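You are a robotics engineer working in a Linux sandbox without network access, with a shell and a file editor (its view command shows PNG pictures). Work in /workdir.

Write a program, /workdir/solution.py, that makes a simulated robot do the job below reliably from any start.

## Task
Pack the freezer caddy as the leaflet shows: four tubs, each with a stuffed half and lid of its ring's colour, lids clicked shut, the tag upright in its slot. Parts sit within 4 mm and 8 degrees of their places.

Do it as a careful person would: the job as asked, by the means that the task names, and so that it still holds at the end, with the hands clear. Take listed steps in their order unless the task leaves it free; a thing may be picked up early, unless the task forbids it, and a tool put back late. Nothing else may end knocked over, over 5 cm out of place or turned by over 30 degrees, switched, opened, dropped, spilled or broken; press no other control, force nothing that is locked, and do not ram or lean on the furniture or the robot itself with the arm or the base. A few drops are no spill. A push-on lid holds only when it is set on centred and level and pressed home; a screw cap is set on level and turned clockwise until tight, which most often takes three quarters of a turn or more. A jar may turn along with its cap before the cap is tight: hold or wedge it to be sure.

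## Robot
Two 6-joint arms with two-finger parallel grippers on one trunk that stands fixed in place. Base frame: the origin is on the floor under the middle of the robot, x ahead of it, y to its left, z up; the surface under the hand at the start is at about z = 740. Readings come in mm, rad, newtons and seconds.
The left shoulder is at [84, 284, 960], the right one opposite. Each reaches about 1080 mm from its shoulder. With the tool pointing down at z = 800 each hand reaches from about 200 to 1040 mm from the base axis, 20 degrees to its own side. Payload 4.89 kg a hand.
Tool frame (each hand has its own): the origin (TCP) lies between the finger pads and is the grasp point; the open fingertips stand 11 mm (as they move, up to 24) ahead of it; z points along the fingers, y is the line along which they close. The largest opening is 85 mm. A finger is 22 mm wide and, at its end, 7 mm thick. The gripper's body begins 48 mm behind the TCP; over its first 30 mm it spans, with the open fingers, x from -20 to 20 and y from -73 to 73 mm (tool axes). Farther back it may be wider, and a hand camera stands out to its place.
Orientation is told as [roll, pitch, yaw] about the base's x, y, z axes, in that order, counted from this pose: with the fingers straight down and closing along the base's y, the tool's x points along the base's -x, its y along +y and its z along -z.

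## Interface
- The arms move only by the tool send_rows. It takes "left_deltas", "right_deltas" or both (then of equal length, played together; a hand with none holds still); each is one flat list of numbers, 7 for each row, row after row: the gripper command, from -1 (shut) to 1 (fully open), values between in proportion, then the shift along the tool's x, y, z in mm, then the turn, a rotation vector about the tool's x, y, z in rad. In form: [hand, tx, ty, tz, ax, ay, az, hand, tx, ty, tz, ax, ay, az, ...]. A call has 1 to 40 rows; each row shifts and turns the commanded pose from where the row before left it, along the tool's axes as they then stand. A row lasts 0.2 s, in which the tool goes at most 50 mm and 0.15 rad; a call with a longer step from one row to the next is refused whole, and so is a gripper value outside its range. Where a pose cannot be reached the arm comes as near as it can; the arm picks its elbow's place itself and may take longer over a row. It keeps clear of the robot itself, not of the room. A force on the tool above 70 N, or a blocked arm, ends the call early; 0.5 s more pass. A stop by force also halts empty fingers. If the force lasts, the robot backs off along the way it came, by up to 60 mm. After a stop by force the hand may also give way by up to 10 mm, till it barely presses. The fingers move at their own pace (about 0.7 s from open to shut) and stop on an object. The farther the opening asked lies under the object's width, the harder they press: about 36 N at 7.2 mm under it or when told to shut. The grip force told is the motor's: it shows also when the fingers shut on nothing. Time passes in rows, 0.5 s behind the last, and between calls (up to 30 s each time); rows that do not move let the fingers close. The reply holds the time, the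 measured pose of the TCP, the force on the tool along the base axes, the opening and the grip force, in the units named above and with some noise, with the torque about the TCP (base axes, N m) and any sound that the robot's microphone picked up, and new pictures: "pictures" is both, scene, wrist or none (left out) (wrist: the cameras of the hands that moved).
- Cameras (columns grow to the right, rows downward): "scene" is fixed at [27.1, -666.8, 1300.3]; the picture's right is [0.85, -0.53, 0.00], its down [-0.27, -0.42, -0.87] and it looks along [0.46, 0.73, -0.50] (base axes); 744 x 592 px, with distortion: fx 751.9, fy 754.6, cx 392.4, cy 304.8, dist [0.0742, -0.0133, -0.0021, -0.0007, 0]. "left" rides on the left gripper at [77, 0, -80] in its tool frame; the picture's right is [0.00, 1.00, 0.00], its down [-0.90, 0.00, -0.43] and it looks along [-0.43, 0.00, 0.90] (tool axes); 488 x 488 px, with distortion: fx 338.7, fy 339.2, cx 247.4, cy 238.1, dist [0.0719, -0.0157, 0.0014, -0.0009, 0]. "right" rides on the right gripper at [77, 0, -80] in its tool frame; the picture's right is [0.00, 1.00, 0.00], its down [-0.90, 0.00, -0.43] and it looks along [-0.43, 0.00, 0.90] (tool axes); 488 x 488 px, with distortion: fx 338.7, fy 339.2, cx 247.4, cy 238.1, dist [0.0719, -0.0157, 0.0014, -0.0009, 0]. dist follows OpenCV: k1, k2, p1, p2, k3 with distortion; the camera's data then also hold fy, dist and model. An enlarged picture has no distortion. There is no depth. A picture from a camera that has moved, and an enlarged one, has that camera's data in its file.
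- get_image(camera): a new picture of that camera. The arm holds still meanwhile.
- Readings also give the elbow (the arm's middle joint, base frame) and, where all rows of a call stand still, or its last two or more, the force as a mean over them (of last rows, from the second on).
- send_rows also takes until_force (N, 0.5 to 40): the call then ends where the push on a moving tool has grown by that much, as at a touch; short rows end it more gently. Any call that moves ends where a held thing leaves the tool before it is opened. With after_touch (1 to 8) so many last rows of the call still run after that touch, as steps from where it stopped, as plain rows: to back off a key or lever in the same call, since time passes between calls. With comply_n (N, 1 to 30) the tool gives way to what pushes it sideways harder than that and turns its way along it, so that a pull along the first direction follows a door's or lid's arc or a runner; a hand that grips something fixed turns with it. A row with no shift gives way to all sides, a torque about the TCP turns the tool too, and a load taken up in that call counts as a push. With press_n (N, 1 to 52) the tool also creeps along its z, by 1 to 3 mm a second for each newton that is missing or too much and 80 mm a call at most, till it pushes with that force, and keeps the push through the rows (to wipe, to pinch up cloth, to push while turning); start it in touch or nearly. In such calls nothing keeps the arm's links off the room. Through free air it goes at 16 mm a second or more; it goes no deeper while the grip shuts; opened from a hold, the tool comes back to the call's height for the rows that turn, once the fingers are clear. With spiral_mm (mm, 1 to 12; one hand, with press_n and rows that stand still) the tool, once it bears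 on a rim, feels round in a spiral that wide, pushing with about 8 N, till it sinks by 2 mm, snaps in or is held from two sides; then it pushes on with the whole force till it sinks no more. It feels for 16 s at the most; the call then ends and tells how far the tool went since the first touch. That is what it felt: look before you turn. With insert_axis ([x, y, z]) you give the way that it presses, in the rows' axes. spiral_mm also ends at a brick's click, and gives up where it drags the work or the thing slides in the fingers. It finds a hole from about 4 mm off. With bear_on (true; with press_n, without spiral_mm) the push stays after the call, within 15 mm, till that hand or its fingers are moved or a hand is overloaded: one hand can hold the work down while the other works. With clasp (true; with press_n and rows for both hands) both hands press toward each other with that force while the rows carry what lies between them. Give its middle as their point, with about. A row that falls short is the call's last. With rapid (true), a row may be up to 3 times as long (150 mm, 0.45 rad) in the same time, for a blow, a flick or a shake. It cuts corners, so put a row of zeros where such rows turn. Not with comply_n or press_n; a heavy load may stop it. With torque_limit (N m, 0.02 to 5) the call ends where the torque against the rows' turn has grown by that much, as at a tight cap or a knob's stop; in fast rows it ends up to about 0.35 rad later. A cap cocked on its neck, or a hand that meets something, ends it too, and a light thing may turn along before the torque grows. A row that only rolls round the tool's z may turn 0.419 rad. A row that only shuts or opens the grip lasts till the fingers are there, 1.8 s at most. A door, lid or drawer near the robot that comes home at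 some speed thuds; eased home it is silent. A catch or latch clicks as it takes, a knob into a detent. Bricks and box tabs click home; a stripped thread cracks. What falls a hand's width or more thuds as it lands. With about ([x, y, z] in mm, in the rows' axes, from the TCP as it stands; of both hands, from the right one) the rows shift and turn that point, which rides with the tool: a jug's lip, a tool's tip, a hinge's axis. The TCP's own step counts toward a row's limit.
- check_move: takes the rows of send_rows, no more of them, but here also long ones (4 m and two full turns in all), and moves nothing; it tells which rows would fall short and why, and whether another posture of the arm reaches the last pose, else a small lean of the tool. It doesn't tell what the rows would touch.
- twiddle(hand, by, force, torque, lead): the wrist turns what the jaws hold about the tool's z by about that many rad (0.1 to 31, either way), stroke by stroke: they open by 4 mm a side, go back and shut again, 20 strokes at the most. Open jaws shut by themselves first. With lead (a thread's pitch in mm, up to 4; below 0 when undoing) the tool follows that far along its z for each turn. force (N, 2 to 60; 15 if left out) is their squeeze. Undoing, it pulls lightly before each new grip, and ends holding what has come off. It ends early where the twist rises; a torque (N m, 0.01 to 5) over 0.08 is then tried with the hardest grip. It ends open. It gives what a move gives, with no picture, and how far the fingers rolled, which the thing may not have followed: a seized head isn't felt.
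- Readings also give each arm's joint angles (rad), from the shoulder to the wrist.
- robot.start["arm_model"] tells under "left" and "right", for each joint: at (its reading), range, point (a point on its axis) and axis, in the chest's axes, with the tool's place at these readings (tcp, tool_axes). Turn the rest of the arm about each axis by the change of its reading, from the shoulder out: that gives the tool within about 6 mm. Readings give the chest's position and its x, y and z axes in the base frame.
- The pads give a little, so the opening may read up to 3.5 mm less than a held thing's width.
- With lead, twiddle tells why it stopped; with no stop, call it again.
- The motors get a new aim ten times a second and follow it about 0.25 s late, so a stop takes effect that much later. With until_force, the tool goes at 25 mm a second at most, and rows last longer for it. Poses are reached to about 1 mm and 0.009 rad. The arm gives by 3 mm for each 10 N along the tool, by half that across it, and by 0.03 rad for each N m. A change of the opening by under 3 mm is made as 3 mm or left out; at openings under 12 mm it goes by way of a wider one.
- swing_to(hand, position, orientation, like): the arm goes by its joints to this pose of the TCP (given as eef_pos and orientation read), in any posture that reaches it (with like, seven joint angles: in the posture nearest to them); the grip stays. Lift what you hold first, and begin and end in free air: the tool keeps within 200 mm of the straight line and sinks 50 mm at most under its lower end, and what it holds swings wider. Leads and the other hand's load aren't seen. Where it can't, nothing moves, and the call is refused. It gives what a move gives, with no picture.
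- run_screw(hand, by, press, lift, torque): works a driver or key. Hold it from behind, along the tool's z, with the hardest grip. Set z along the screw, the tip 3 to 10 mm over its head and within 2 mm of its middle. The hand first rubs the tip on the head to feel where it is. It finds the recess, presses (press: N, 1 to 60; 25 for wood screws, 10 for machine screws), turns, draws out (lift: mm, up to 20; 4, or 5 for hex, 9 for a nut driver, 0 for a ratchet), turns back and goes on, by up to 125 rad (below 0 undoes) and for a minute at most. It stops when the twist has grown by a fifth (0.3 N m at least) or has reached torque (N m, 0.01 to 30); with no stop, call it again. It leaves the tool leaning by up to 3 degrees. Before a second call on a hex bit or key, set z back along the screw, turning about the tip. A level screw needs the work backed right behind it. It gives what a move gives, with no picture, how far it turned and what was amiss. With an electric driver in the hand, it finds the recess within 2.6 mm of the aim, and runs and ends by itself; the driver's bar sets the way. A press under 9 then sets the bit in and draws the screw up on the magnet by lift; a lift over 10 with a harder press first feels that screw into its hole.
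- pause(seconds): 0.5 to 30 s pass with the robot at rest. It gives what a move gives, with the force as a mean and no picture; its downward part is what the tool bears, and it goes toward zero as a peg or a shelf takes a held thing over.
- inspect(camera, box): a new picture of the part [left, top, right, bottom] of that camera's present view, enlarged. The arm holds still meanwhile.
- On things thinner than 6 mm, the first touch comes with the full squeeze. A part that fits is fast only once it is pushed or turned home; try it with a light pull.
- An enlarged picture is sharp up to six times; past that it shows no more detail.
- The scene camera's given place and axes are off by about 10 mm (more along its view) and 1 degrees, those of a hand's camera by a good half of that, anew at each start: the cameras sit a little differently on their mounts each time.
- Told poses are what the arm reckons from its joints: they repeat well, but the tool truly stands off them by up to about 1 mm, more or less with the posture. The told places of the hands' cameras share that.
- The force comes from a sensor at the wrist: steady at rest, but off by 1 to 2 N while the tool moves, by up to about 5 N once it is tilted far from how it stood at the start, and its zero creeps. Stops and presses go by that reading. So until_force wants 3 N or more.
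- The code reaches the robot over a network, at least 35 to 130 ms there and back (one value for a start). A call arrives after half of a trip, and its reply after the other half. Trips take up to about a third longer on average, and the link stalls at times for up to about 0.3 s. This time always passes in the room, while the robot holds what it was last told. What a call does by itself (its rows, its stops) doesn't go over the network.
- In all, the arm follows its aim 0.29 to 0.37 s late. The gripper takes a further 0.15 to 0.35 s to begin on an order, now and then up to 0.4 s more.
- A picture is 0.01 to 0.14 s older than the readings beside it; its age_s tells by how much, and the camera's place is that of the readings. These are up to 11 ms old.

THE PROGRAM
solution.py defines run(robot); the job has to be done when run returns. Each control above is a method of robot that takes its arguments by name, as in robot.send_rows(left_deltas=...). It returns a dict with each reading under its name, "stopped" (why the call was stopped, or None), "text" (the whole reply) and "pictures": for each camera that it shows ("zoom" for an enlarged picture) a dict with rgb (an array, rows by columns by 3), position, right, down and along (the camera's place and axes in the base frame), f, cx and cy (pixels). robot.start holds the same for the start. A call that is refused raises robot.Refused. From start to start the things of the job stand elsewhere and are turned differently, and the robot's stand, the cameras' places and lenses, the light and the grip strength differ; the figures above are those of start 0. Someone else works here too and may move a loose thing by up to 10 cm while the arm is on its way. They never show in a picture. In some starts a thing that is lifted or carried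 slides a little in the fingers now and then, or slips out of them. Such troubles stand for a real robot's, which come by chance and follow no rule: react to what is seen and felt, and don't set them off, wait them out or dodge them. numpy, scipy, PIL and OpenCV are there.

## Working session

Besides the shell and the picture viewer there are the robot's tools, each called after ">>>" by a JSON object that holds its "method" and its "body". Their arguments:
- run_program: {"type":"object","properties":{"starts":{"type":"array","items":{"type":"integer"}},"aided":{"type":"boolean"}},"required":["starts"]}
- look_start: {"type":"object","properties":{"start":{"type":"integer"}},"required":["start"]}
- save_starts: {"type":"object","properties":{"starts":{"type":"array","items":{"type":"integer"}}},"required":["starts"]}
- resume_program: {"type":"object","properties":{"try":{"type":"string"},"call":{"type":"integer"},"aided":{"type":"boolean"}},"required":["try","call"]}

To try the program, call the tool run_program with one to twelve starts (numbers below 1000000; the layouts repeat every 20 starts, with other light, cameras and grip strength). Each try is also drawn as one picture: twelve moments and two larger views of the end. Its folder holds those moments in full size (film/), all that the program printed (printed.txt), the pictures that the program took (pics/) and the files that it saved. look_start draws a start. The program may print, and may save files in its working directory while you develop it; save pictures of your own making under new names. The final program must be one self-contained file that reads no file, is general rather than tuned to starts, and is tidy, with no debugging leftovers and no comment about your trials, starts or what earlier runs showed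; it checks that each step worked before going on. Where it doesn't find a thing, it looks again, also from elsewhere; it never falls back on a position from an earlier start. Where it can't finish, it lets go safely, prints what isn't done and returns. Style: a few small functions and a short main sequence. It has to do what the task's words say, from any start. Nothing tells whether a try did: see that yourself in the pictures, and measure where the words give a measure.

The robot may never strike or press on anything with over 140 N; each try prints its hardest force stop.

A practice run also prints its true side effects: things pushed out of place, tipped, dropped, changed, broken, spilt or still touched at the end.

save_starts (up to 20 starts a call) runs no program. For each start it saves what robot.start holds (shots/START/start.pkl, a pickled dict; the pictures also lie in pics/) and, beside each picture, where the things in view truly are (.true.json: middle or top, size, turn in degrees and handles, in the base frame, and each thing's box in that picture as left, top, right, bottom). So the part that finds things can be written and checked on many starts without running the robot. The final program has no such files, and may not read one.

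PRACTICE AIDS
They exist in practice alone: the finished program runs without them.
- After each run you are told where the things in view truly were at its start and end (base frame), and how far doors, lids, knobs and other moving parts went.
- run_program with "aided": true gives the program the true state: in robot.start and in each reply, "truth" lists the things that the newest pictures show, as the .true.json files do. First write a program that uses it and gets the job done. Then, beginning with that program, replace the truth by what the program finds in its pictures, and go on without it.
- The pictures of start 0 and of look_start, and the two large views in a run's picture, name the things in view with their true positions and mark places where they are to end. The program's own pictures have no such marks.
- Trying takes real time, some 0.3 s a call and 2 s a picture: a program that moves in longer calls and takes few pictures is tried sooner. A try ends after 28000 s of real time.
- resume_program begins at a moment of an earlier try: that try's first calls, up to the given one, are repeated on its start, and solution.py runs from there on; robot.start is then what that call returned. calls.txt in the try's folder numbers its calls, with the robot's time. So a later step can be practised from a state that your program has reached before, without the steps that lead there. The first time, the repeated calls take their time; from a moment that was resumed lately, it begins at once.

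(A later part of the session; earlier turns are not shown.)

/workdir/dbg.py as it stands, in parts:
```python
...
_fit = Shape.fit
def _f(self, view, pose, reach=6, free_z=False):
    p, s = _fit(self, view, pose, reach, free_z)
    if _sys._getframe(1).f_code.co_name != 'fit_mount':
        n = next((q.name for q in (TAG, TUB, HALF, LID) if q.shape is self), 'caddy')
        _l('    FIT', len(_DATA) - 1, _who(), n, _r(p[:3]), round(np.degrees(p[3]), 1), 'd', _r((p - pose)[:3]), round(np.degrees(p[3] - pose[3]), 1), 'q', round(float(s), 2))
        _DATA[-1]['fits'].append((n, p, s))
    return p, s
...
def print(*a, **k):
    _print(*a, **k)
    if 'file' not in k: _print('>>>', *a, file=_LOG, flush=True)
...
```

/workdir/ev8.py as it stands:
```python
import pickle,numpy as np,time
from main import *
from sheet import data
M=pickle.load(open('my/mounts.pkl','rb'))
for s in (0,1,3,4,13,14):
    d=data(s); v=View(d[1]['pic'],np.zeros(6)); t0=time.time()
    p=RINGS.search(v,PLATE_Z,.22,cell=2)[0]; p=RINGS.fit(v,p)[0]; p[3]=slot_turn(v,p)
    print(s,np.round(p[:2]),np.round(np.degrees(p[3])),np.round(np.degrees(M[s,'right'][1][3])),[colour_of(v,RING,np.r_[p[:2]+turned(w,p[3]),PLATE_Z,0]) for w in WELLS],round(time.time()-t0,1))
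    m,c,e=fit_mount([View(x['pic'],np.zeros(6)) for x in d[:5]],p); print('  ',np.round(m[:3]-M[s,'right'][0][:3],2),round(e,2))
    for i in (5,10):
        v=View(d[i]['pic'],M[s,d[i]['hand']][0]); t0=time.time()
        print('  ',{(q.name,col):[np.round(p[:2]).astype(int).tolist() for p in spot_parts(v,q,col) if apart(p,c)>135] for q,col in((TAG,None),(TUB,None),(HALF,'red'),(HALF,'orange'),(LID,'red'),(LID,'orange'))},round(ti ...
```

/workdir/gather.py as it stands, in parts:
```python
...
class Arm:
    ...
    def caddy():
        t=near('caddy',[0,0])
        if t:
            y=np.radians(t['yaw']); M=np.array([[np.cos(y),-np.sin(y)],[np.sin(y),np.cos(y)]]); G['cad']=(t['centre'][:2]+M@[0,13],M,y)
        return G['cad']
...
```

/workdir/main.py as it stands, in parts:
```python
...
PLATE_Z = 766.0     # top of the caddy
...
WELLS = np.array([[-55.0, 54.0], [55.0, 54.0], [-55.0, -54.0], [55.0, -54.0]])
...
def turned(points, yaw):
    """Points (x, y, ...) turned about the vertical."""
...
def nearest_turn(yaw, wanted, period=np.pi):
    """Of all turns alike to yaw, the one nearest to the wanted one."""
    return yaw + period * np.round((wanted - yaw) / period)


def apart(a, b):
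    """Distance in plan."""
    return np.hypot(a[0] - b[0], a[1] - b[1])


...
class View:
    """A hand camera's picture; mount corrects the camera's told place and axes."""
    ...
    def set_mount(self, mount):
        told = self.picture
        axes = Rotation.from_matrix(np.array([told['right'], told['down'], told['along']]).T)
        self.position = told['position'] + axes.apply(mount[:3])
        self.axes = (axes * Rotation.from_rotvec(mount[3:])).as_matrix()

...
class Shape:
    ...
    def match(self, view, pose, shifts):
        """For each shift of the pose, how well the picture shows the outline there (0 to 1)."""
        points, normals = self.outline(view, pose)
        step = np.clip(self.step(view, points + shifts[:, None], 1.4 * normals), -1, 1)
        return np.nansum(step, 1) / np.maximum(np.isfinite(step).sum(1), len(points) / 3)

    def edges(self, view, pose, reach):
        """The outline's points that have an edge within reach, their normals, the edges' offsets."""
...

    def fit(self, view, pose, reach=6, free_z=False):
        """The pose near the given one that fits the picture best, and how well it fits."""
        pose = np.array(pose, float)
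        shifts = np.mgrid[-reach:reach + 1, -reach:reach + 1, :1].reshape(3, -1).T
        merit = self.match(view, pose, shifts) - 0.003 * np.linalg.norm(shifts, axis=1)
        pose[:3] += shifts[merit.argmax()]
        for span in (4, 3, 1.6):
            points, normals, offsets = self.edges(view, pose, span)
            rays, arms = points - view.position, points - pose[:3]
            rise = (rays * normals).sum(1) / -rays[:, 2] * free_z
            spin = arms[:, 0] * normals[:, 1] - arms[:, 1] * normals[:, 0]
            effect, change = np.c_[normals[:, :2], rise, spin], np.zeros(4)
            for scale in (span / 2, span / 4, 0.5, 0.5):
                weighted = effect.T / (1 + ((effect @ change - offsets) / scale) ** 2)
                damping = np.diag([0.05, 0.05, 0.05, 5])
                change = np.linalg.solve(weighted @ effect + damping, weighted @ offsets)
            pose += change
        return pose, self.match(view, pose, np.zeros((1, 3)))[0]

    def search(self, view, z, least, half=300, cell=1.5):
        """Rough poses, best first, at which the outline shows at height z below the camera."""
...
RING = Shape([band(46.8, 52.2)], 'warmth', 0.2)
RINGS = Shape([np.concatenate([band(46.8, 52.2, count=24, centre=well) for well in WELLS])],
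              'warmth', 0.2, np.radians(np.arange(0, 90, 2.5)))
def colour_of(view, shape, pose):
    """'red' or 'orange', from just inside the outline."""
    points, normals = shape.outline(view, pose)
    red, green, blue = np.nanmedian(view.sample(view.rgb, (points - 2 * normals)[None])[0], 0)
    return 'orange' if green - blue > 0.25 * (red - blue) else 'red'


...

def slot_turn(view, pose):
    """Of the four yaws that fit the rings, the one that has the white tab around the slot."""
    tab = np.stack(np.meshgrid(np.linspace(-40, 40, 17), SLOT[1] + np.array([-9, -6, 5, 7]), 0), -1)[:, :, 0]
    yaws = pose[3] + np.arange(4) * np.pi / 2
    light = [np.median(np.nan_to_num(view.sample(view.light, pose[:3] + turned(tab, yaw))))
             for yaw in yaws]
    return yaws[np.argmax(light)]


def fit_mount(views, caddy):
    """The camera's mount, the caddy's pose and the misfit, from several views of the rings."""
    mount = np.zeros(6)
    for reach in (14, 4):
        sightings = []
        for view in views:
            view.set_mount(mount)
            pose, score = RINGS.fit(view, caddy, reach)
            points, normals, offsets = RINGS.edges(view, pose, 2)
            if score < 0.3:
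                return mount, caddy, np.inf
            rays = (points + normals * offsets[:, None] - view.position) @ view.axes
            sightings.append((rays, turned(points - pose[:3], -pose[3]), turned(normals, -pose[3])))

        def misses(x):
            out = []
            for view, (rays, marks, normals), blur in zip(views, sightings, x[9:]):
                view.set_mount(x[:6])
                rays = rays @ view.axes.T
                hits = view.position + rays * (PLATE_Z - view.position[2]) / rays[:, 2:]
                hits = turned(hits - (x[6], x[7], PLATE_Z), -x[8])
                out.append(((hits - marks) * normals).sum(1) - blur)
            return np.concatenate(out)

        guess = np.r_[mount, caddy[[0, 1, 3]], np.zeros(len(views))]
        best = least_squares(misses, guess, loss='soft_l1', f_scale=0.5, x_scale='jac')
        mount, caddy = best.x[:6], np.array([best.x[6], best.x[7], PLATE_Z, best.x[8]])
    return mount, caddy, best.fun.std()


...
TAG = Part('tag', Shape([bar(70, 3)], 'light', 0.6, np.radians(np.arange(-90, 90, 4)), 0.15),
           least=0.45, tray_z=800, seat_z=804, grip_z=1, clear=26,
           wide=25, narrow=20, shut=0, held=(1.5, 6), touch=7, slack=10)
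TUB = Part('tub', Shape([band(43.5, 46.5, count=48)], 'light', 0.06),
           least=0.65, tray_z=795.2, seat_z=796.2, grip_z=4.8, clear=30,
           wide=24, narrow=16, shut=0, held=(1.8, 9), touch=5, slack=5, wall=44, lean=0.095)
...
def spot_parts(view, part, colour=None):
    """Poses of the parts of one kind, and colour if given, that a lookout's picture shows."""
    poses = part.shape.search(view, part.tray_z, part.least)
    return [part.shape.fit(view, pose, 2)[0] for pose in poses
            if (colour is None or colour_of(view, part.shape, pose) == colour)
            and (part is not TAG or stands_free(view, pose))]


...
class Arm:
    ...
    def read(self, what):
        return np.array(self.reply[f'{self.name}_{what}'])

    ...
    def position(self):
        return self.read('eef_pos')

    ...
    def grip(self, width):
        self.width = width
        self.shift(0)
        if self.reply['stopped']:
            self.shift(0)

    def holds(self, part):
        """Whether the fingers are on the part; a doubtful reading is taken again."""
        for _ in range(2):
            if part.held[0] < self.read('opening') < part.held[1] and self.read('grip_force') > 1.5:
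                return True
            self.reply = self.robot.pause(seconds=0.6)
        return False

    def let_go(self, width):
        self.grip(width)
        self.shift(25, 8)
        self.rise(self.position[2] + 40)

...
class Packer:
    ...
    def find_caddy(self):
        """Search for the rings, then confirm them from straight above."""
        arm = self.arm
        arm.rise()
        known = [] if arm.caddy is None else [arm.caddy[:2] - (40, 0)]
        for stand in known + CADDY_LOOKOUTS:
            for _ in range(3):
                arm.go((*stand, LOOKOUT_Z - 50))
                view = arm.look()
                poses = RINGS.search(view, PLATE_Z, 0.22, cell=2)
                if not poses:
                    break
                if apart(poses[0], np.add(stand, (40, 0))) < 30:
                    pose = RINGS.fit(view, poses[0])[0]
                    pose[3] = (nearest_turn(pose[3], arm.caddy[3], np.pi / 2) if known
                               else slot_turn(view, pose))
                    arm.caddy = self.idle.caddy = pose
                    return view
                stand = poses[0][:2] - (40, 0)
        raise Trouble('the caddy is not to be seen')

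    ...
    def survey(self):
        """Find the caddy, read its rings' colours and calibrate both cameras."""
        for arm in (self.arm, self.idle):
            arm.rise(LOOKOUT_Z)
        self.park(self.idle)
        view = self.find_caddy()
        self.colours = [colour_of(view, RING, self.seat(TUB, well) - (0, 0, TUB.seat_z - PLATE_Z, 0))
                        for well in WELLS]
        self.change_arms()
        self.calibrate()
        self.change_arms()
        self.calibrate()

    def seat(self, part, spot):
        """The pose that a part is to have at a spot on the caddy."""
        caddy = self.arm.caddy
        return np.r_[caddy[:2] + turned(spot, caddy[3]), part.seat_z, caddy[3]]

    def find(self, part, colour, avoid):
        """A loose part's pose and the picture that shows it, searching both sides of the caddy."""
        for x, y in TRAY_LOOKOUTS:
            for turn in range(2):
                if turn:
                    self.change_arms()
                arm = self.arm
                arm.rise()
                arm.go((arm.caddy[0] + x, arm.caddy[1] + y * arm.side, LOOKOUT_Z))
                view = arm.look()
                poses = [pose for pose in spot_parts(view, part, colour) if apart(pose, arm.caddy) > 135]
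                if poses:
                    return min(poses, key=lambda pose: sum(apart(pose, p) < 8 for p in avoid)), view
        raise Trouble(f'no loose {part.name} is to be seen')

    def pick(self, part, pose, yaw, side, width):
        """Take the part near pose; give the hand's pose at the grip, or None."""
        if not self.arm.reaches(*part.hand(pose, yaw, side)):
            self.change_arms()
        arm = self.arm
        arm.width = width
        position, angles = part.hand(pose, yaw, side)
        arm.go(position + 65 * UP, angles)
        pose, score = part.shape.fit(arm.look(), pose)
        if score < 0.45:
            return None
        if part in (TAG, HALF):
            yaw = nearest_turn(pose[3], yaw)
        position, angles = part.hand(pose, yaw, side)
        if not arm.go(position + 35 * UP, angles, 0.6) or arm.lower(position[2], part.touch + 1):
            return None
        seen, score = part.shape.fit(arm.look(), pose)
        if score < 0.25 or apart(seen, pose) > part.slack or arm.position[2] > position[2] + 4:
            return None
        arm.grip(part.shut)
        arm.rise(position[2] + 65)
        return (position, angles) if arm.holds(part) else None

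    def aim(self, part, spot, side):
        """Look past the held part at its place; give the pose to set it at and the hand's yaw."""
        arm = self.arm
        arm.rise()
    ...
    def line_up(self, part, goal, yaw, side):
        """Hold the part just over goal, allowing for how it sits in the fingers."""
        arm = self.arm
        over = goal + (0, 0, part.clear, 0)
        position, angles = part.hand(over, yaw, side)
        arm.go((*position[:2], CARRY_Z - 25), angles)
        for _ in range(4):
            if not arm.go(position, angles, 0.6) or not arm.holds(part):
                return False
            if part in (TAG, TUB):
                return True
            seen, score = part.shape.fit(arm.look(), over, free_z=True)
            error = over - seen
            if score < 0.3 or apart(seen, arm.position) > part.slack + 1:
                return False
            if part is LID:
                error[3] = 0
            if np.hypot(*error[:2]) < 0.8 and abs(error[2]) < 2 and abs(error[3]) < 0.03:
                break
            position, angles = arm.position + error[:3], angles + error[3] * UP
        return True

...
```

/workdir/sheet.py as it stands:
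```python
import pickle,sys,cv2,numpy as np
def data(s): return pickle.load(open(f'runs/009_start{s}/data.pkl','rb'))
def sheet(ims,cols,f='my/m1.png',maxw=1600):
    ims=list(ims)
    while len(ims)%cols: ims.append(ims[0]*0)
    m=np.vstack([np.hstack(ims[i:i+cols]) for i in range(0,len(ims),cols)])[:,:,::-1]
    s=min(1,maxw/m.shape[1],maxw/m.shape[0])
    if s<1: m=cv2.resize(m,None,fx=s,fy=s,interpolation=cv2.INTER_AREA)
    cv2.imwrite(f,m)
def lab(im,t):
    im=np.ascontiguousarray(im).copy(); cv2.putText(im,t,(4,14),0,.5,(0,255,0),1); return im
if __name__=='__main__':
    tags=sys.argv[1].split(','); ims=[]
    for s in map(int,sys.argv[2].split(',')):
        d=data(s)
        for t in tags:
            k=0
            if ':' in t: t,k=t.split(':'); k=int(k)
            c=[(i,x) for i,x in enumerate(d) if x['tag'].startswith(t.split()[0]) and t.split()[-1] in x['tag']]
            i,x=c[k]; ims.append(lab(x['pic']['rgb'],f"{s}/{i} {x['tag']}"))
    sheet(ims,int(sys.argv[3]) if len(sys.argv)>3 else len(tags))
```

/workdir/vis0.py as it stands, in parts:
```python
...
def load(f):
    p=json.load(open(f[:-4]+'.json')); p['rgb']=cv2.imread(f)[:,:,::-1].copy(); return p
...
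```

```bash
cd /workdir && python3 - <<'E'
import re
s=open('main.py').read()
old=s[s.index("def fit_mount"):s.index("        def misses(x):")]
new='''def fit_mount(views, caddy):
    """The camera's mount, the caddy's pose and the misfit, from several views of the rings."""
    mount = np.zeros(6)
    for reach in (14, 6, 3):
        sightings, scores = [], []
        for view in views:
            view.set_mount(mount)
            pose, score = RINGS.fit(view, caddy, reach, free_z=True)
            points, normals, offsets = RINGS.edges(view, pose, 2)
            rays = (points + normals * offsets[:, None] - view.position) @ view.axes
            sightings.append((rays, turned(points - pose[:3], -pose[3]), turned(normals, -pose[3])))
            scores.append(score)
        if max(scores) < 0.3:
            break

'''
s=s.replace(old,new)
s=s.replace("    return mount, caddy, best.fun.std()\n","    return mount, caddy, best.fun.std() if min(scores) > 0.3 else np.inf\n")
open('main.py','w').write(s)
E
cat > ev9.py <<'E'
import pickle,numpy as np,time,copy
from main import *
from sheet import data
M=pickle.load(open('my/mounts.pkl','rb'))
rng=np.random.default_rng(0)
for s in (0,1,3,4,13,14):
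    d=data(s); m0,c0=M[s,'right'][:2]
    for k in range(8):
        # told camera = true camera moved by a random error
        err=np.r_[rng.normal(0,5,2),rng.normal(0,9),np.radians(rng.normal(0,.6,3))]
        pics=[]
        for x in d[:5]:
            v=View(x['pic'],m0); p=dict(x['pic']); R=Rotation.from_matrix(v.axes)*Rotation.from_rotvec(-err[3:])
            A=R.as_matrix(); p['right'],p['down'],p['along']=A.T; p['position']=v.position-A@err[:3]; pics.append(p)
        v=View(pics[1],np.zeros(6)); t0=time.time()
        ps=RINGS.search(v,PLATE_Z,.22,cell=2)
        if not ps: print(s,np.round(err[:3]),'no search'); continue
        p,q=RINGS.fit(v,ps[0],free_z=True); yaw=slot_turn(v,p); p[3]=yaw
        cols=''.join(colour_of(v,RING,np.r_[p[:2]+turned(w,p[3]),p[2],0])[0] for w in WELLS)
        p[2]=PLATE_Z
        m,c,e=fit_mount([View(x,np.zeros(6)) for x in pics],p)
        print(s,np.round(err[:3]),round(q,2),cols,np.round(m[:3]-err[:3],2),np.round(c[:2]-c0[:2],1),round(np.degrees(c[3]-c0[3]),1),round(e,2),round(time.time()-t0,1))
E
python3 ev9.py
```

```text
0 [ 1. -1.  6.] 0.79 roor [-0.    0.03 -0.01] [ 0. -0.] 0.0 0.23 0.9
0 [ 7.  5. -6.] 0.78 roor [ 0.05  0.06 -0.01] [ 0. -0.] -0.0 0.23 0.9
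0 [-12.  -1. -11.] 0.81 roor [-0.02 -0.02 -0.02] [ 0. -0.] 0.0 0.23 0.9
0 [ 2.  5. -1.] 0.87 roor [0.01 0.07 0.  ] [0. 0.] -0.0 0.23 0.9
0 [ 5.  0. -7.] 0.75 roor [ 0.04  0.04 -0.01] [0. 0.] -0.0 0.23 0.9
0 [-5. -1. -1.] 0.82 roor [ 0.02  0.03 -0.01] [ 0. -0.] 0.0 0.23 0.9
0 [-3. -1.  7.] 0.86 roor [ 0.05  0.03 -0.02] [0. 0.] -0.0 0.23 0.9
0 [7. 4. 2.] 0.73 roor [ 0.02  0.03 -0.01] [ 0. -0.] -0.0 0.23 0.9
1 [9. 7. 3.] 0.79 roor [  2.16 -15.18  -6.77] [-16.5   1.9] 359.9 inf 1.0
1 [-6.  2.  4.] 0.89 roor [-0.05 -0.02  0.03] [ 0. -0.] 360.0 0.27 0.9
1 [-2. -6. 16.] 0.89 roor [-0.05 -0.02  0.05] [ 0. -0.] 360.0 0.28 0.9
1 [8. 7. 6.] 0.76 roor [ -6.71 -18.35  -8.12] [-19.8  -7. ] 360.0 inf 1.0
1 [ 5. -3. 16.] 0.82 roor [-0.08 -0.    0.04] [ 0. -0.] 360.0 0.28 0.9
1 [ 0. 10.  2.] 0.89 roor [-0.07 -0.03  0.05] [0. 0.] 360.0 0.27 0.9
1 [-6.  3.  5.] 0.9 roor [-0.   -0.02  0.03] [0. 0.] 360.0 0.27 0.8
1 [-1.  8. -4.] 0.82 roor [-0.04 -0.01  0.02] [-0. -0.] 360.0 0.27 0.9
3 [  1.  -3. -12.] 0.74 ooro [-0.02 -0.05 -0.04] [-107.7   -7.3] 0.0 0.27 0.9
3 [-1. -5.  8.] 0.88 roor [-0.01 -0.01  0.  ] [0. 0.] -0.0 0.25 0.9
3 [-11.   2.  -5.] 0.91 roor [-0.   -0.01  0.  ] [-0.  0.] -0.0 0.25 0.8
3 [ 3. -4. 13.] 0.91 roor [0.05 0.   0.01] [ 0. -0.] -0.0 0.24 0.9
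3 [4. 4. 1.] 0.79 roor [ 0.02 -0.03 -0.02] [0. 0.] -0.0 0.24 0.8
3 [-7.  1. -5.] 0.88 roor [ 0.02 -0.02 -0.01] [0. 0.] 0.0 0.24 0.9
3 [ 2.  7. -0.] 0.92 roor [ 0.03  0.   -0.01] [ 0. -0.] 0.0 0.24 0.9
3 [-12.   6.   3.] 0.91 roor [-0.   -0.01 -0.  ] [ 0. -0.] 0.0 0.25 1.0
4 [  2.  -2. -17.] no search
4 [-1.  0. -8.] 0.81 roor [-0.01  0.04  0.03] [0. 0.] 360.0 0.24 0.9
4 [  2.  -1. -11.] 0.31 ooro [-0.16 -0.06  0.17] [-62.4 -26.3] 216.9 inf 0.9
4 [-3. -1. 16.] 0.85 roor [-0.01  0.04  0.03] [-0.  0.] 360.0 0.24 0.9
4 [ 8.  5. 10.] 0.94 roor [0.17 0.06 0.03] [0. 0.] 359.9 0.24 0.9
4 [  3.  -1. -13.] 0.88 roor [0.1  0.06 0.05] [0. 0.] 360.0 0.24 1.0
4 [-1. -5.  6.] 0.88 roor [0.07 0.06 0.03] [0. 0.] 360.0 0.24 0.9
4 [-2.  7.  3.] 0.86 roor [0.21 0.07 0.01] [0. 0.] 359.9 0.24 0.8
13 [ 5. -0. -3.] 0.89 roor [0.   0.01 0.03] [-0. -0.] 360.0 0.3 0.8
13 [-2.  3. -6.] 0.86 roor [-0.02  0.03  0.04] [ 0. -0.] 360.0 0.3 0.9
13 [ 4. -2.  1.] 0.82 roor [-0.01 -0.01  0.02] [ 0. -0.] 360.0 0.3 1.0
13 [ 1. 12. -7.] 0.89 roor [-0.02  0.03  0.03] [-0. -0.] 360.0 0.3 0.9
13 [-0. -3. -8.] 0.91 roor [0.01 0.02 0.01] [0. 0.] 360.0 0.3 0.9
13 [-3.  3. -5.] 0.87 roor [-0.03  0.01  0.03] [-0. -0.] 360.0 0.3 0.8
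13 [-2. -5. -6.] 0.8 roor [0.   0.01 0.01] [-0. -0.] 360.0 0.3 1.0
13 [ -6.  -6. -16.] 0.77 roor [11.26  0.08  0.48] [ 0.2 11.4] 360.1 inf 0.9
14 [ 6. -2.  8.] 1.0 roor [-0.   -0.03  0.02] [-0.  0.] 0.0 0.24 0.8
14 [-2. 13. -3.] 1.0 roor [0.02 0.02 0.01] [-0.  0.] 0.0 0.23 0.9
14 [ 5. -5.  7.] 1.0 roor [-0.02 -0.01  0.02] [0. 0.] -0.0 0.24 0.9
14 [-4. 12. -6.] 1.0 roor [0.01 0.03 0.02] [0. 0.] -0.0 0.24 0.9
14 [-0.  4. -5.] 1.0 roor [ 0.02 -0.03  0.02] [-0.  0.] 0.0 0.24 0.8
14 [14.  5. -7.] 1.0 roor [-0.01  0.02  0.02] [0. 0.] -0.0 0.24 0.9
14 [  0.  -4. -12.] 1.0 roor [0.02 0.02 0.01] [-0.  0.] 0.0 0.24 0.8
14 [ -1.  -3. -26.] no search
```

```bash
cd /workdir && python3 - <<'E'
s=open('main.py').read()
def rep(a,b,n=1):
    global s
    assert s.count(a)==n,(a,s.count(a))
    s=s.replace(a,b)
rep('''    def fit(self, view, pose, reach=6, free_z=False):
        """The pose near the given one that fits the picture best, and how well it fits."""
        pose = np.array(pose, float)
        shifts = np.mgrid[-reach:reach + 1, -reach:reach + 1, :1].reshape(3, -1).T
        merit = self.match(view, pose, shifts) - 0.003 * np.linalg.norm(shifts, axis=1)
''','''    def fit(self, view, pose, reach=6, depth=0):
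        """The best pose within reach in plan and depth in height of the given one, and its match."""
        pose = np.array(pose, float)
        steps, sight = np.linspace(-reach, reach, min(2 * reach + 1, 41)), pose[:3] - view.position
        shifts = np.stack(np.meshgrid(steps, steps, 0), -1).reshape(-1, 3)
        shifts = np.concatenate([shifts + sight / sight[2] * rise
                                 for rise in np.linspace(-depth, depth, 5 if depth else 1)])
        merit = self.match(view, pose, shifts) - 0.003 * np.linalg.norm(shifts, axis=1)
''')
rep("/ -rays[:, 2] * free_z","/ -rays[:, 2] * (depth > 0)")
rep("for reach in (14, 6, 3):","for reach in (30, 8, 3):")
rep("RINGS.fit(view, caddy, reach, free_z=True)","RINGS.fit(view, caddy, reach, depth=reach / 2)")
rep("over, free_z=True)","over, depth=2)")
rep('''def slot_turn(view, pose):''','''def spot_caddy(view):
    """The pose of the four rings, or None; its height takes up the camera's error along its view."""
    fits = [RINGS.fit(view, pose, 4, depth=4) for z in PLATE_Z + np.array([0, -11, 11])
            for pose in RINGS.search(view, z, 0.22, cell=2)[:1]]
    pose, score = max(fits, key=lambda fit: fit[1], default=(None, 0))
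    return pose if score > 0.3 else None


def slot_turn(view, pose):''')
rep('''                poses = RINGS.search(view, PLATE_Z, 0.22, cell=2)
                if not poses:
                    break
                if apart(poses[0], np.add(stand, (40, 0))) < 30:
                    pose = RINGS.fit(view, poses[0])[0]
                    pose[3] = (nearest_turn(pose[3], arm.caddy[3], np.pi / 2) if known
                               else slot_turn(view, pose))
                    arm.caddy = self.idle.caddy = pose
                    return view
                stand = poses[0][:2] - (40, 0)
''','''                pose = spot_caddy(view)
                if pose is None:
                    break
                if apart(pose, np.add(stand, (40, 0))) < 30:
                    pose[3] = (nearest_turn(pose[3], arm.caddy[3], np.pi / 2) if known
                               else slot_turn(view, pose))
                    arm.caddy = self.idle.caddy = np.r_[pose[:2], PLATE_Z, pose[3]]
                    return view, pose
                stand = pose[:2] - (40, 0)
''')
rep('''        view = self.find_caddy()
        self.colours = [colour_of(view, RING, self.seat(TUB, well) - (0, 0, TUB.seat_z - PLATE_Z, 0))
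                        for well in WELLS]
''','''        view, caddy = self.find_caddy()
        self.colours = [colour_of(view, RING, caddy + np.r_[well, 0, 0])
                        for well in turned(WELLS, caddy[3])]
''')
rep("least=0.45, tray_z=800","least=0.55, tray_z=800")
rep('''                poses = [pose for pose in spot_parts(view, part, colour) if apart(pose, arm.caddy) > 135]
''','''                poses = [pose for pose in spot_parts(view, part, colour)
                         if apart(pose, arm.caddy) > 135 and not self.by_leaflet(pose)]
''')
rep('''    def find(self, part, colour, avoid):''','''    def by_leaflet(self, pose):
        """Whether a pose lies behind the caddy, where the leaflet's print may look like parts."""
        x, y = pose[:2] - self.arm.caddy[:2]
        return x > 185 and abs(y) < 230

    def find(self, part, colour, avoid):''')
rep('''        arm.grip(part.shut)
        arm.rise(position[2] + 65)
        return (position, angles) if arm.holds(part) else None
''','''        arm.grip(part.shut)
        if not arm.holds(part):
            arm.let_go(width)
            return None
        arm.rise(position[2] + 65)
        return (position, angles) if arm.holds(part) else None
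''')
rep("self.read('grip_force') > 1.5","self.read('grip_force') > 1")
open('main.py','w').write(s)
d=open('dbg.py').read()
d=d.replace("def _f(self, view, pose, reach=6, free_z=False):","def _f(self, view, pose, reach=6, depth=0):").replace("_fit(self, view, pose, reach, free_z)","_fit(self, view, pose, reach, depth)")
open('dbg.py','w').write(d)
e=open('ev9.py').read()
e=e.replace("""        ps=RINGS.search(v,PLATE_Z,.22,cell=2)
        if not ps: print(s,np.round(err[:3]),'no search'); continue
        p,q=RINGS.fit(v,ps[0],free_z=True);""","""        p=spot_caddy(v); q=0
        if p is None: print(s,np.round(err[:3]),'no search'); continue
        pass;""")
open('ev9.py','w').write(e)
E
python3 ev9.py | awk '{print}' | cut -c1-110; python3 ev8.py | cut -c1-260
python3 - <<'E'
import json,glob
for s in range(20):
    t=json.load(open(glob.glob(f'/workdir/shots/{s}/pics/*scene*.true.json')[0]))['things']
    c=[x for x in t if x['name']=='freezer caddy'][0]; g=[x for x in t if x['name']=='freezer tag']
    print(s,c['centre'],c['yaw'],[(x['centre'],x['yaw']) for x in g])
E
```

```text
0 [ 1. -1.  6.] 0 roor [-0.    0.04 -0.02] [0. 0.] 0.0 0.23 2.9
0 [ 7.  5. -6.] 0 roor [ 0.01 -0.01 -0.02] [0. 0.] 0.0 0.23 2.9
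0 [-12.  -1. -11.] 0 roor [ 0.01 -0.02 -0.02] [ 0. -0.] 0.0 0.23 3.1
0 [ 2.  5. -1.] 0 roor [-0.    0.02 -0.02] [ 0. -0.] 0.0 0.22 3.0
0 [ 5.  0. -7.] 0 roor [ 0.02  0.04 -0.  ] [-0. -0.] -0.0 0.22 2.9
0 [-5. -1. -1.] 0 roor [ 0.01  0.03 -0.01] [0. 0.] 0.0 0.22 3.0
0 [-3. -1.  7.] 0 roor [-0.   -0.   -0.01] [-0. -0.] 0.0 0.23 3.2
0 [7. 4. 2.] 0 roor [-0.01  0.02 -0.03] [ 0. -0.] 0.0 0.23 3.1
1 [9. 7. 3.] 0 roor [-0.02 -0.02  0.03] [ 0. -0.] 360.0 0.28 3.0
1 [-6.  2.  4.] 0 roor [-0.02 -0.01  0.02] [0. 0.] 360.0 0.27 2.9
1 [-2. -6. 16.] 0 roor [-0.03  0.01  0.03] [-0.  0.] 360.0 0.27 2.9
1 [8. 7. 6.] 0 roor [-0.06  0.01  0.05] [0. 0.] 360.0 0.27 2.9
1 [ 5. -3. 16.] 0 roor [-0.06 -0.04  0.02] [ 0. -0.] 360.0 0.27 2.9
1 [ 0. 10.  2.] 0 roor [-0.03  0.01  0.03] [0. 0.] 360.0 0.27 2.9
1 [-6.  3.  5.] 0 roor [-0.06  0.    0.02] [0. 0.] 360.0 0.27 2.9
1 [-1.  8. -4.] 0 roor [-0.07  0.02  0.02] [0. 0.] 360.0 0.27 3.1
3 [  1.  -3. -12.] 0 roor [-0.01  0.01  0.01] [0. 0.] 0.0 0.24 3.1
3 [-1. -5.  8.] 0 roor [ 0.03  0.01 -0.01] [ 0. -0.] 0.0 0.24 3.2
3 [-11.   2.  -5.] 0 roor [0.   0.01 0.  ] [ 0. -0.] 0.0 0.24 2.9
3 [ 3. -4. 13.] 0 roor [ 0.01  0.02 -0.01] [ 0. -0.] 0.0 0.25 2.9
3 [4. 4. 1.] 0 roor [-0.01  0.01 -0.01] [ 0. -0.] -0.0 0.25 2.9
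3 [-7.  1. -5.] 0 roor [ 0.01 -0.01 -0.01] [ 0. -0.] -0.0 0.25 2.9
3 [ 2.  7. -0.] 0 roor [-0.    0.    0.01] [ 0. -0.] -0.0 0.24 2.9
3 [-12.   6.   3.] 0 roor [-0.02 -0.02  0.  ] [-0. -0.] 0.0 0.25 2.8
4 [  2.  -2. -17.] 0 roor [0.09 0.03 0.04] [0. 0.] 360.0 0.24 2.8
4 [-1.  0. -8.] 0 roor [-0.05  0.03  0.02] [0. 0.] 360.0 0.24 2.8
4 [  2.  -1. -11.] 0 roor [0.21 0.07 0.03] [0. 0.] 359.9 0.24 2.8
4 [-3. -1. 16.] 0 roor [0.04 0.03 0.02] [0. 0.] 360.0 0.24 2.8
4 [ 8.  5. 10.] 0 roor [0.01 0.03 0.02] [0. 0.] 360.0 0.24 2.8
4 [  3.  -1. -13.] 0 roor [0.12 0.06 0.04] [0. 0.] 359.9 0.24 2.7
4 [-1. -5.  6.] 0 roor [0.09 0.05 0.02] [-0.  0.] 360.0 0.24 2.8
4 [-2.  7.  3.] 0 roor [0.15 0.09 0.02] [0. 0.] 359.9 0.24 2.9
13 [ 5. -0. -3.] 0 roor [-0.05  0.03  0.03] [-0. -0.] 360.0 0.3 2.9
13 [-2.  3. -6.] 0 roor [-0.02 -0.02  0.03] [-0. -0.] 360.0 0.3 2.7
13 [ 4. -2.  1.] 0 roor [0.01 0.02 0.02] [-0. -0.] 360.0 0.3 3.0
13 [ 1. 12. -7.] 0 roor [-0.04  0.01  0.02] [ 0. -0.] 360.0 0.3 3.0
13 [-0. -3. -8.] 0 roor [0.03 0.03 0.05] [ 0. -0.] 360.0 0.29 2.8
13 [-3.  3. -5.] 0 roor [-0.01  0.03  0.02] [ 0. -0.] 360.0 0.29 3.0
13 [-2. -5. -6.] 0 roor [-0.03  0.02  0.03] [0. 0.] 360.0 0.3 2.8
13 [ -6.  -6. -16.] 0 roor [-0.01  0.05  0.03] [-0. -0.] 360.0 0.3 3.2
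14 [ 6. -2.  8.] 0 roor [-0.    0.02  0.01] [-0.  0.] 0.0 0.24 3.0
14 [-2. 13. -3.] 0 roor [ 0.02 -0.01  0.03] [-0.  0.] 0.0 0.23 3.1
14 [ 5. -5.  7.] 0 roor [0.   0.01 0.02] [-0.  0.] -0.0 0.24 3.1
14 [-4. 12. -6.] 0 roor [0.03 0.04 0.02] [-0.  0.] 0.0 0.24 2.9
14 [-0.  4. -5.] 0 roor [-0.   -0.02  0.03] [-0.  0.] 0.0 0.24 3.2
14 [14.  5. -7.] 0 roor [-0.01  0.01  0.  ] [-0.  0.] -0.0 0.24 2.9
14 [  0.  -4. -12.] 0 roor [0.02 0.   0.02] [-0.  0.] 0.0 0.24 3.1
14 [ -1.  -3. -26.] 0 roor [0.02 0.04 0.01] [-0.  0.] -0.0 0.24 2.8
0 [473. 124.] 92.0 92.0 ['red', 'orange', 'orange', 'red'] 0.7
   [ 0.04  0.03 -0.02] 0.22
   {('tag', None): [[385, -180]], ('tub', None): [], ('half', 'red'): [[364, -260]], ('half', 'orange'): [[378, -105]], ('lid', 'red'): [[602, -109], [607, -233]], ('lid', 'orange'): [[483, -114], [488, -238]]} 1.0
   {('tag', None): [], ('tub', None): [[448, 382], [458, 505], [584, 369], [592, 521]], ('half', 'red'): [[355, 530]], ('half', 'orange'): [[343, 373]], ('lid', 'red'): [], ('lid', 'orange'): []} 1.0
1 [615. -31.] 274.0 -85.0 ['red', 'orange', 'orange', 'red'] 0.6
   [-0.05 -0.01  0.02] 0.27
   {('tag', None): [[485, -328]], ('tub', None): [], ('half', 'red'): [[486, -402]], ('half', 'orange'): [[476, -253]], ('lid', 'red'): [[701, -253], [708, -376]], ('lid', 'orange'): [[581, -260], [589, -384]]} 1.0
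   {('tag', None): [], ('tub', None): [[560, 199], [561, 323], [680, 198], [681, 322]], ('half', 'red'): [[457, 340]], ('half', 'orange'): [[455, 182]], ('lid', 'red'): [], ('lid', 'orange'): []} 1.0
3 [597. 124.] 94.0 94.0 ['red', 'orange', 'orange', 'red'] 0.7
   [ 0.02 -0.01 -0.  ] 0.25
   {('tag', None): [[481, -187]], ('tub', None): [], ('half', 'red'): [[483, -261]], ('half', 'orange'): [[471, -113]], ('lid', 'red'): [[705, -230], [695, -106]], ('lid', 'orange'): [[576, -117], [586, -240]]} 1.0
   {('tag', None): [], ('tub', None): [[532, 490], [552, 368], [651, 510], [671, 387]], ('half', 'red'): [[426, 489]], ('half', 'orange'): [[452, 334]], ('lid', 'red'): [], ('lid', 'orange'): []} 1.0
4 [462.  24.] 275.0 -86.0 ['red', 'orange', 'orange', 'red'] 0.7
   [0.08 0.06 0.03] 0.24
   {('tag', None): [[334, -277]], ('tub', None): [], ('half', 'red'): [[312, -329]], ('half', 'orange'): [[325, -203]], ('lid', 'red'): [[549, -202], [557, -325]], ('lid', 'orange'): [[430, -209], [437, -333]]} 1.0
   {('tag', None): [], ('tub', None): [[392, 386], [406, 263], [511, 400], [526, 276]], ('half', 'red'): [[287, 390]], ('half', 'orange'): [[304, 234]], ('lid', 'red'): [], ('lid', 'orange'): []} 1.0
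13 [533.  57.] 270.0 -89.0 ['red', 'orange', 'orange', 'red'] 0.6
   [0.   0.07 0.03] 0.3
   {('tag', None): [[430, -277]], ('tub', None): [], ('half', 'red'): [[415, -369]], ('half', 'orange'): [[425, -202]], ('lid', 'red'): [[658, -324], [649, -200]], ('lid', 'orange'): [[529, -208], [538, -332]]} 1.0
   {('tag', None): [], ('tub', None): [[514, 406], [515, 282], [634, 407], [636, 283]], ('half', 'red'): [[410, 421]], ('half', 'orange'): [[412, 264]], ('lid', 'red'): [], ('lid', 'orange'): []} 1.0
14 [543.  57.] 79.0 80.0 ['red', 'orange', 'orange', 'red'] 0.7
   [0.03 0.   0.02] 0.24
   {('tag', None): [[486, -235]], ('tub', None): [], ('half', 'red'): [[469, -341]], ('half', 'orange'): [[482, -160]], ('lid', 'red'): [[705, -170], [707, -293]], ('lid', 'orange'): [[585, -171], [588, -295]]} 1.1
   {('tag', None): [], ('tub', None): [[541, 422], [543, 298], [661, 424], [678, 272]], ('half', 'red'): [[437, 437]], ('half', 'orange'): [[440, 280]], ('lid', 'red'): [], ('lid', 'orange'): []} 1.0
0 [489.0, 126.0, 753.0] 93.0 [([385.0, -180.0, 772.0], 2.0)]
1 [601.0, -21.0, 753.0] -85.0 [([484.0, -326.0, 772.0], 4.0)]
2 [486.0, 124.0, 753.0] -91.0 [([385.0, -188.0, 772.0], 1.0)]
3 [604.0, 124.0, 753.0] 94.0 [([481.0, -187.0, 772.0], 5.0)]
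4 [454.0, 24.0, 753.0] -86.0 [([334.0, -276.0, 772.0], 4.0)]
5 [541.0, 68.0, 753.0] -88.0 [([470.0, -254.0, 772.0], 7.0)]
6 [611.0, 135.0, 753.0] -77.0 [([519.0, -197.0, 772.0], 5.0)]
7 [516.0, 223.0, 753.0] -93.0 [([434.0, -134.0, 772.0], 1.0)]
8 [591.0, 162.0, 753.0] -84.0 [([471.0, -200.0, 772.0], 5.0)]
9 [561.0, 12.0, 753.0] -90.0 [([468.0, -311.0, 772.0], 8.0)]
10 [435.0, 47.0, 753.0] -94.0 [([384.0, -276.0, 772.0], 4.0)]
11 [540.0, 34.0, 753.0] -83.0 [([479.0, -277.0, 772.0], 6.0)]
12 [585.0, 137.0, 753.0] 94.0 [([484.0, -176.0, 772.0], 4.0)]
13 [517.0, 56.0, 753.0] -89.0 [([434.0, -276.0, 772.0], 4.0)]
14 [559.0, 61.0, 753.0] 80.0 [([486.0, -234.0, 772.0], 1.0)]
15 [544.0, 32.0, 753.0] -88.0 [([427.0, -260.0, 772.0], 1.0)]
16 [480.0, 18.0, 753.0] -92.0 [([366.0, -295.0, 772.0], 7.0)]
17 [504.0, 90.0, 753.0] -86.0 [([434.0, -233.0, 772.0], 3.0)]
18 [418.0, 55.0, 753.0] -92.0 [([332.0, -289.0, 772.0], 3.0)]
19 [523.0, 37.0, 753.0] -90.0 [([379.0, -273.0, 772.0], 2.0)]
```

```bash
cd /workdir && cat main.py dbg.py > solution.py && python3 -c "import ast;ast.parse(open('solution.py').read())"
```

```text
(no output)
```

>>> {"method": "run_program", "body": {"starts": [0]}}

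```text
start 0: the program ran to its end; ended at 504 s after 388 calls; force stops 0; side effects: none; picture: runs/011_start0/film.png
truly, at the start (base frame, mm): freezer caddy middle [489.0, 126.0, 753.0], turned 93.0 degrees; freezer tub middle [592.0, 522.0, 770.0], turned -120.0 degrees; red stuffed half middle [356.0, 530.0, 763.0], turned 3.0 degrees; freezer tub middle [585.0, 370.0, 770.0], turned 160.0 degrees; orange stuffed half middle [378.0, -106.0, 763.0], turned -4.0 degrees; freezer tub middle [458.0, 506.0, 770.0], turned -95.0 degrees; orange stuffed half middle [343.0, 375.0, 763.0], turned -14.0 degrees; freezer tub middle [448.0, 382.0, 770.0], turned -95.0 degrees; red stuffed half middle [364.0, -260.0, 763.0], turned 72.0 degrees; freezer tag middle [385.0, -180.0, 772.0], turned 2.0 degrees; red tub lid middle [602.0, -109.0, 759.0], turned -88.0 degrees; orange tub lid middle [482.0, -114.0, 759.0], turned -88.0 degrees; orange tub lid middle [487.0, -238.0, 759.0], turned -88.0 degrees; red tub lid middle [607.0, -233.0, 759.0], turned -88.0 degrees; grey lid tray middle [497.0, -175.0, 749.0], turned -88.0 degrees; blue tub tray middle [465.0, 443.0, 746.0], turned -95.0 degrees
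truly, at the end (base frame, mm): freezer caddy middle [489.0, 126.0, 753.0], turned 93.0 degrees; freezer tub middle [526.0, 183.0, 771.0], turned -120.0 degrees; red stuffed half middle [425.0, 67.0, 768.0], turned -87.0 degrees; freezer tub middle [532.0, 73.0, 771.0], turned 162.0 degrees; orange stuffed half middle [532.0, 74.0, 768.0], turned 93.0 degrees; freezer tub middle [420.0, 177.0, 771.0], turned -93.0 degrees; orange stuffed half middle [420.0, 176.0, 768.0], turned -87.0 degrees; freezer tub middle [424.0, 67.0, 771.0], turned -94.0 degrees; red stuffed half middle [525.0, 184.0, 768.0], turned 93.0 degrees; freezer tag middle [600.0, 131.0, 776.0], turned 92.0 degrees; red tub lid middle [526.0, 183.0, 805.0], turned -87.0 degrees; orange tub lid middle [420.0, 177.0, 805.0], turned -87.0 degrees; orange tub lid middle [532.0, 73.0, 805.0], turned -83.0 degrees; red tub lid middle [424.0, 67.0, 805.0], turned -88.0 degrees; blue tub tray middle [465.0, 443.0, 746.0], turned -95.0 degrees; grey lid tray middle [497.0, -175.0, 749.0], turned -88.0 degrees
The caddy is packed.
```

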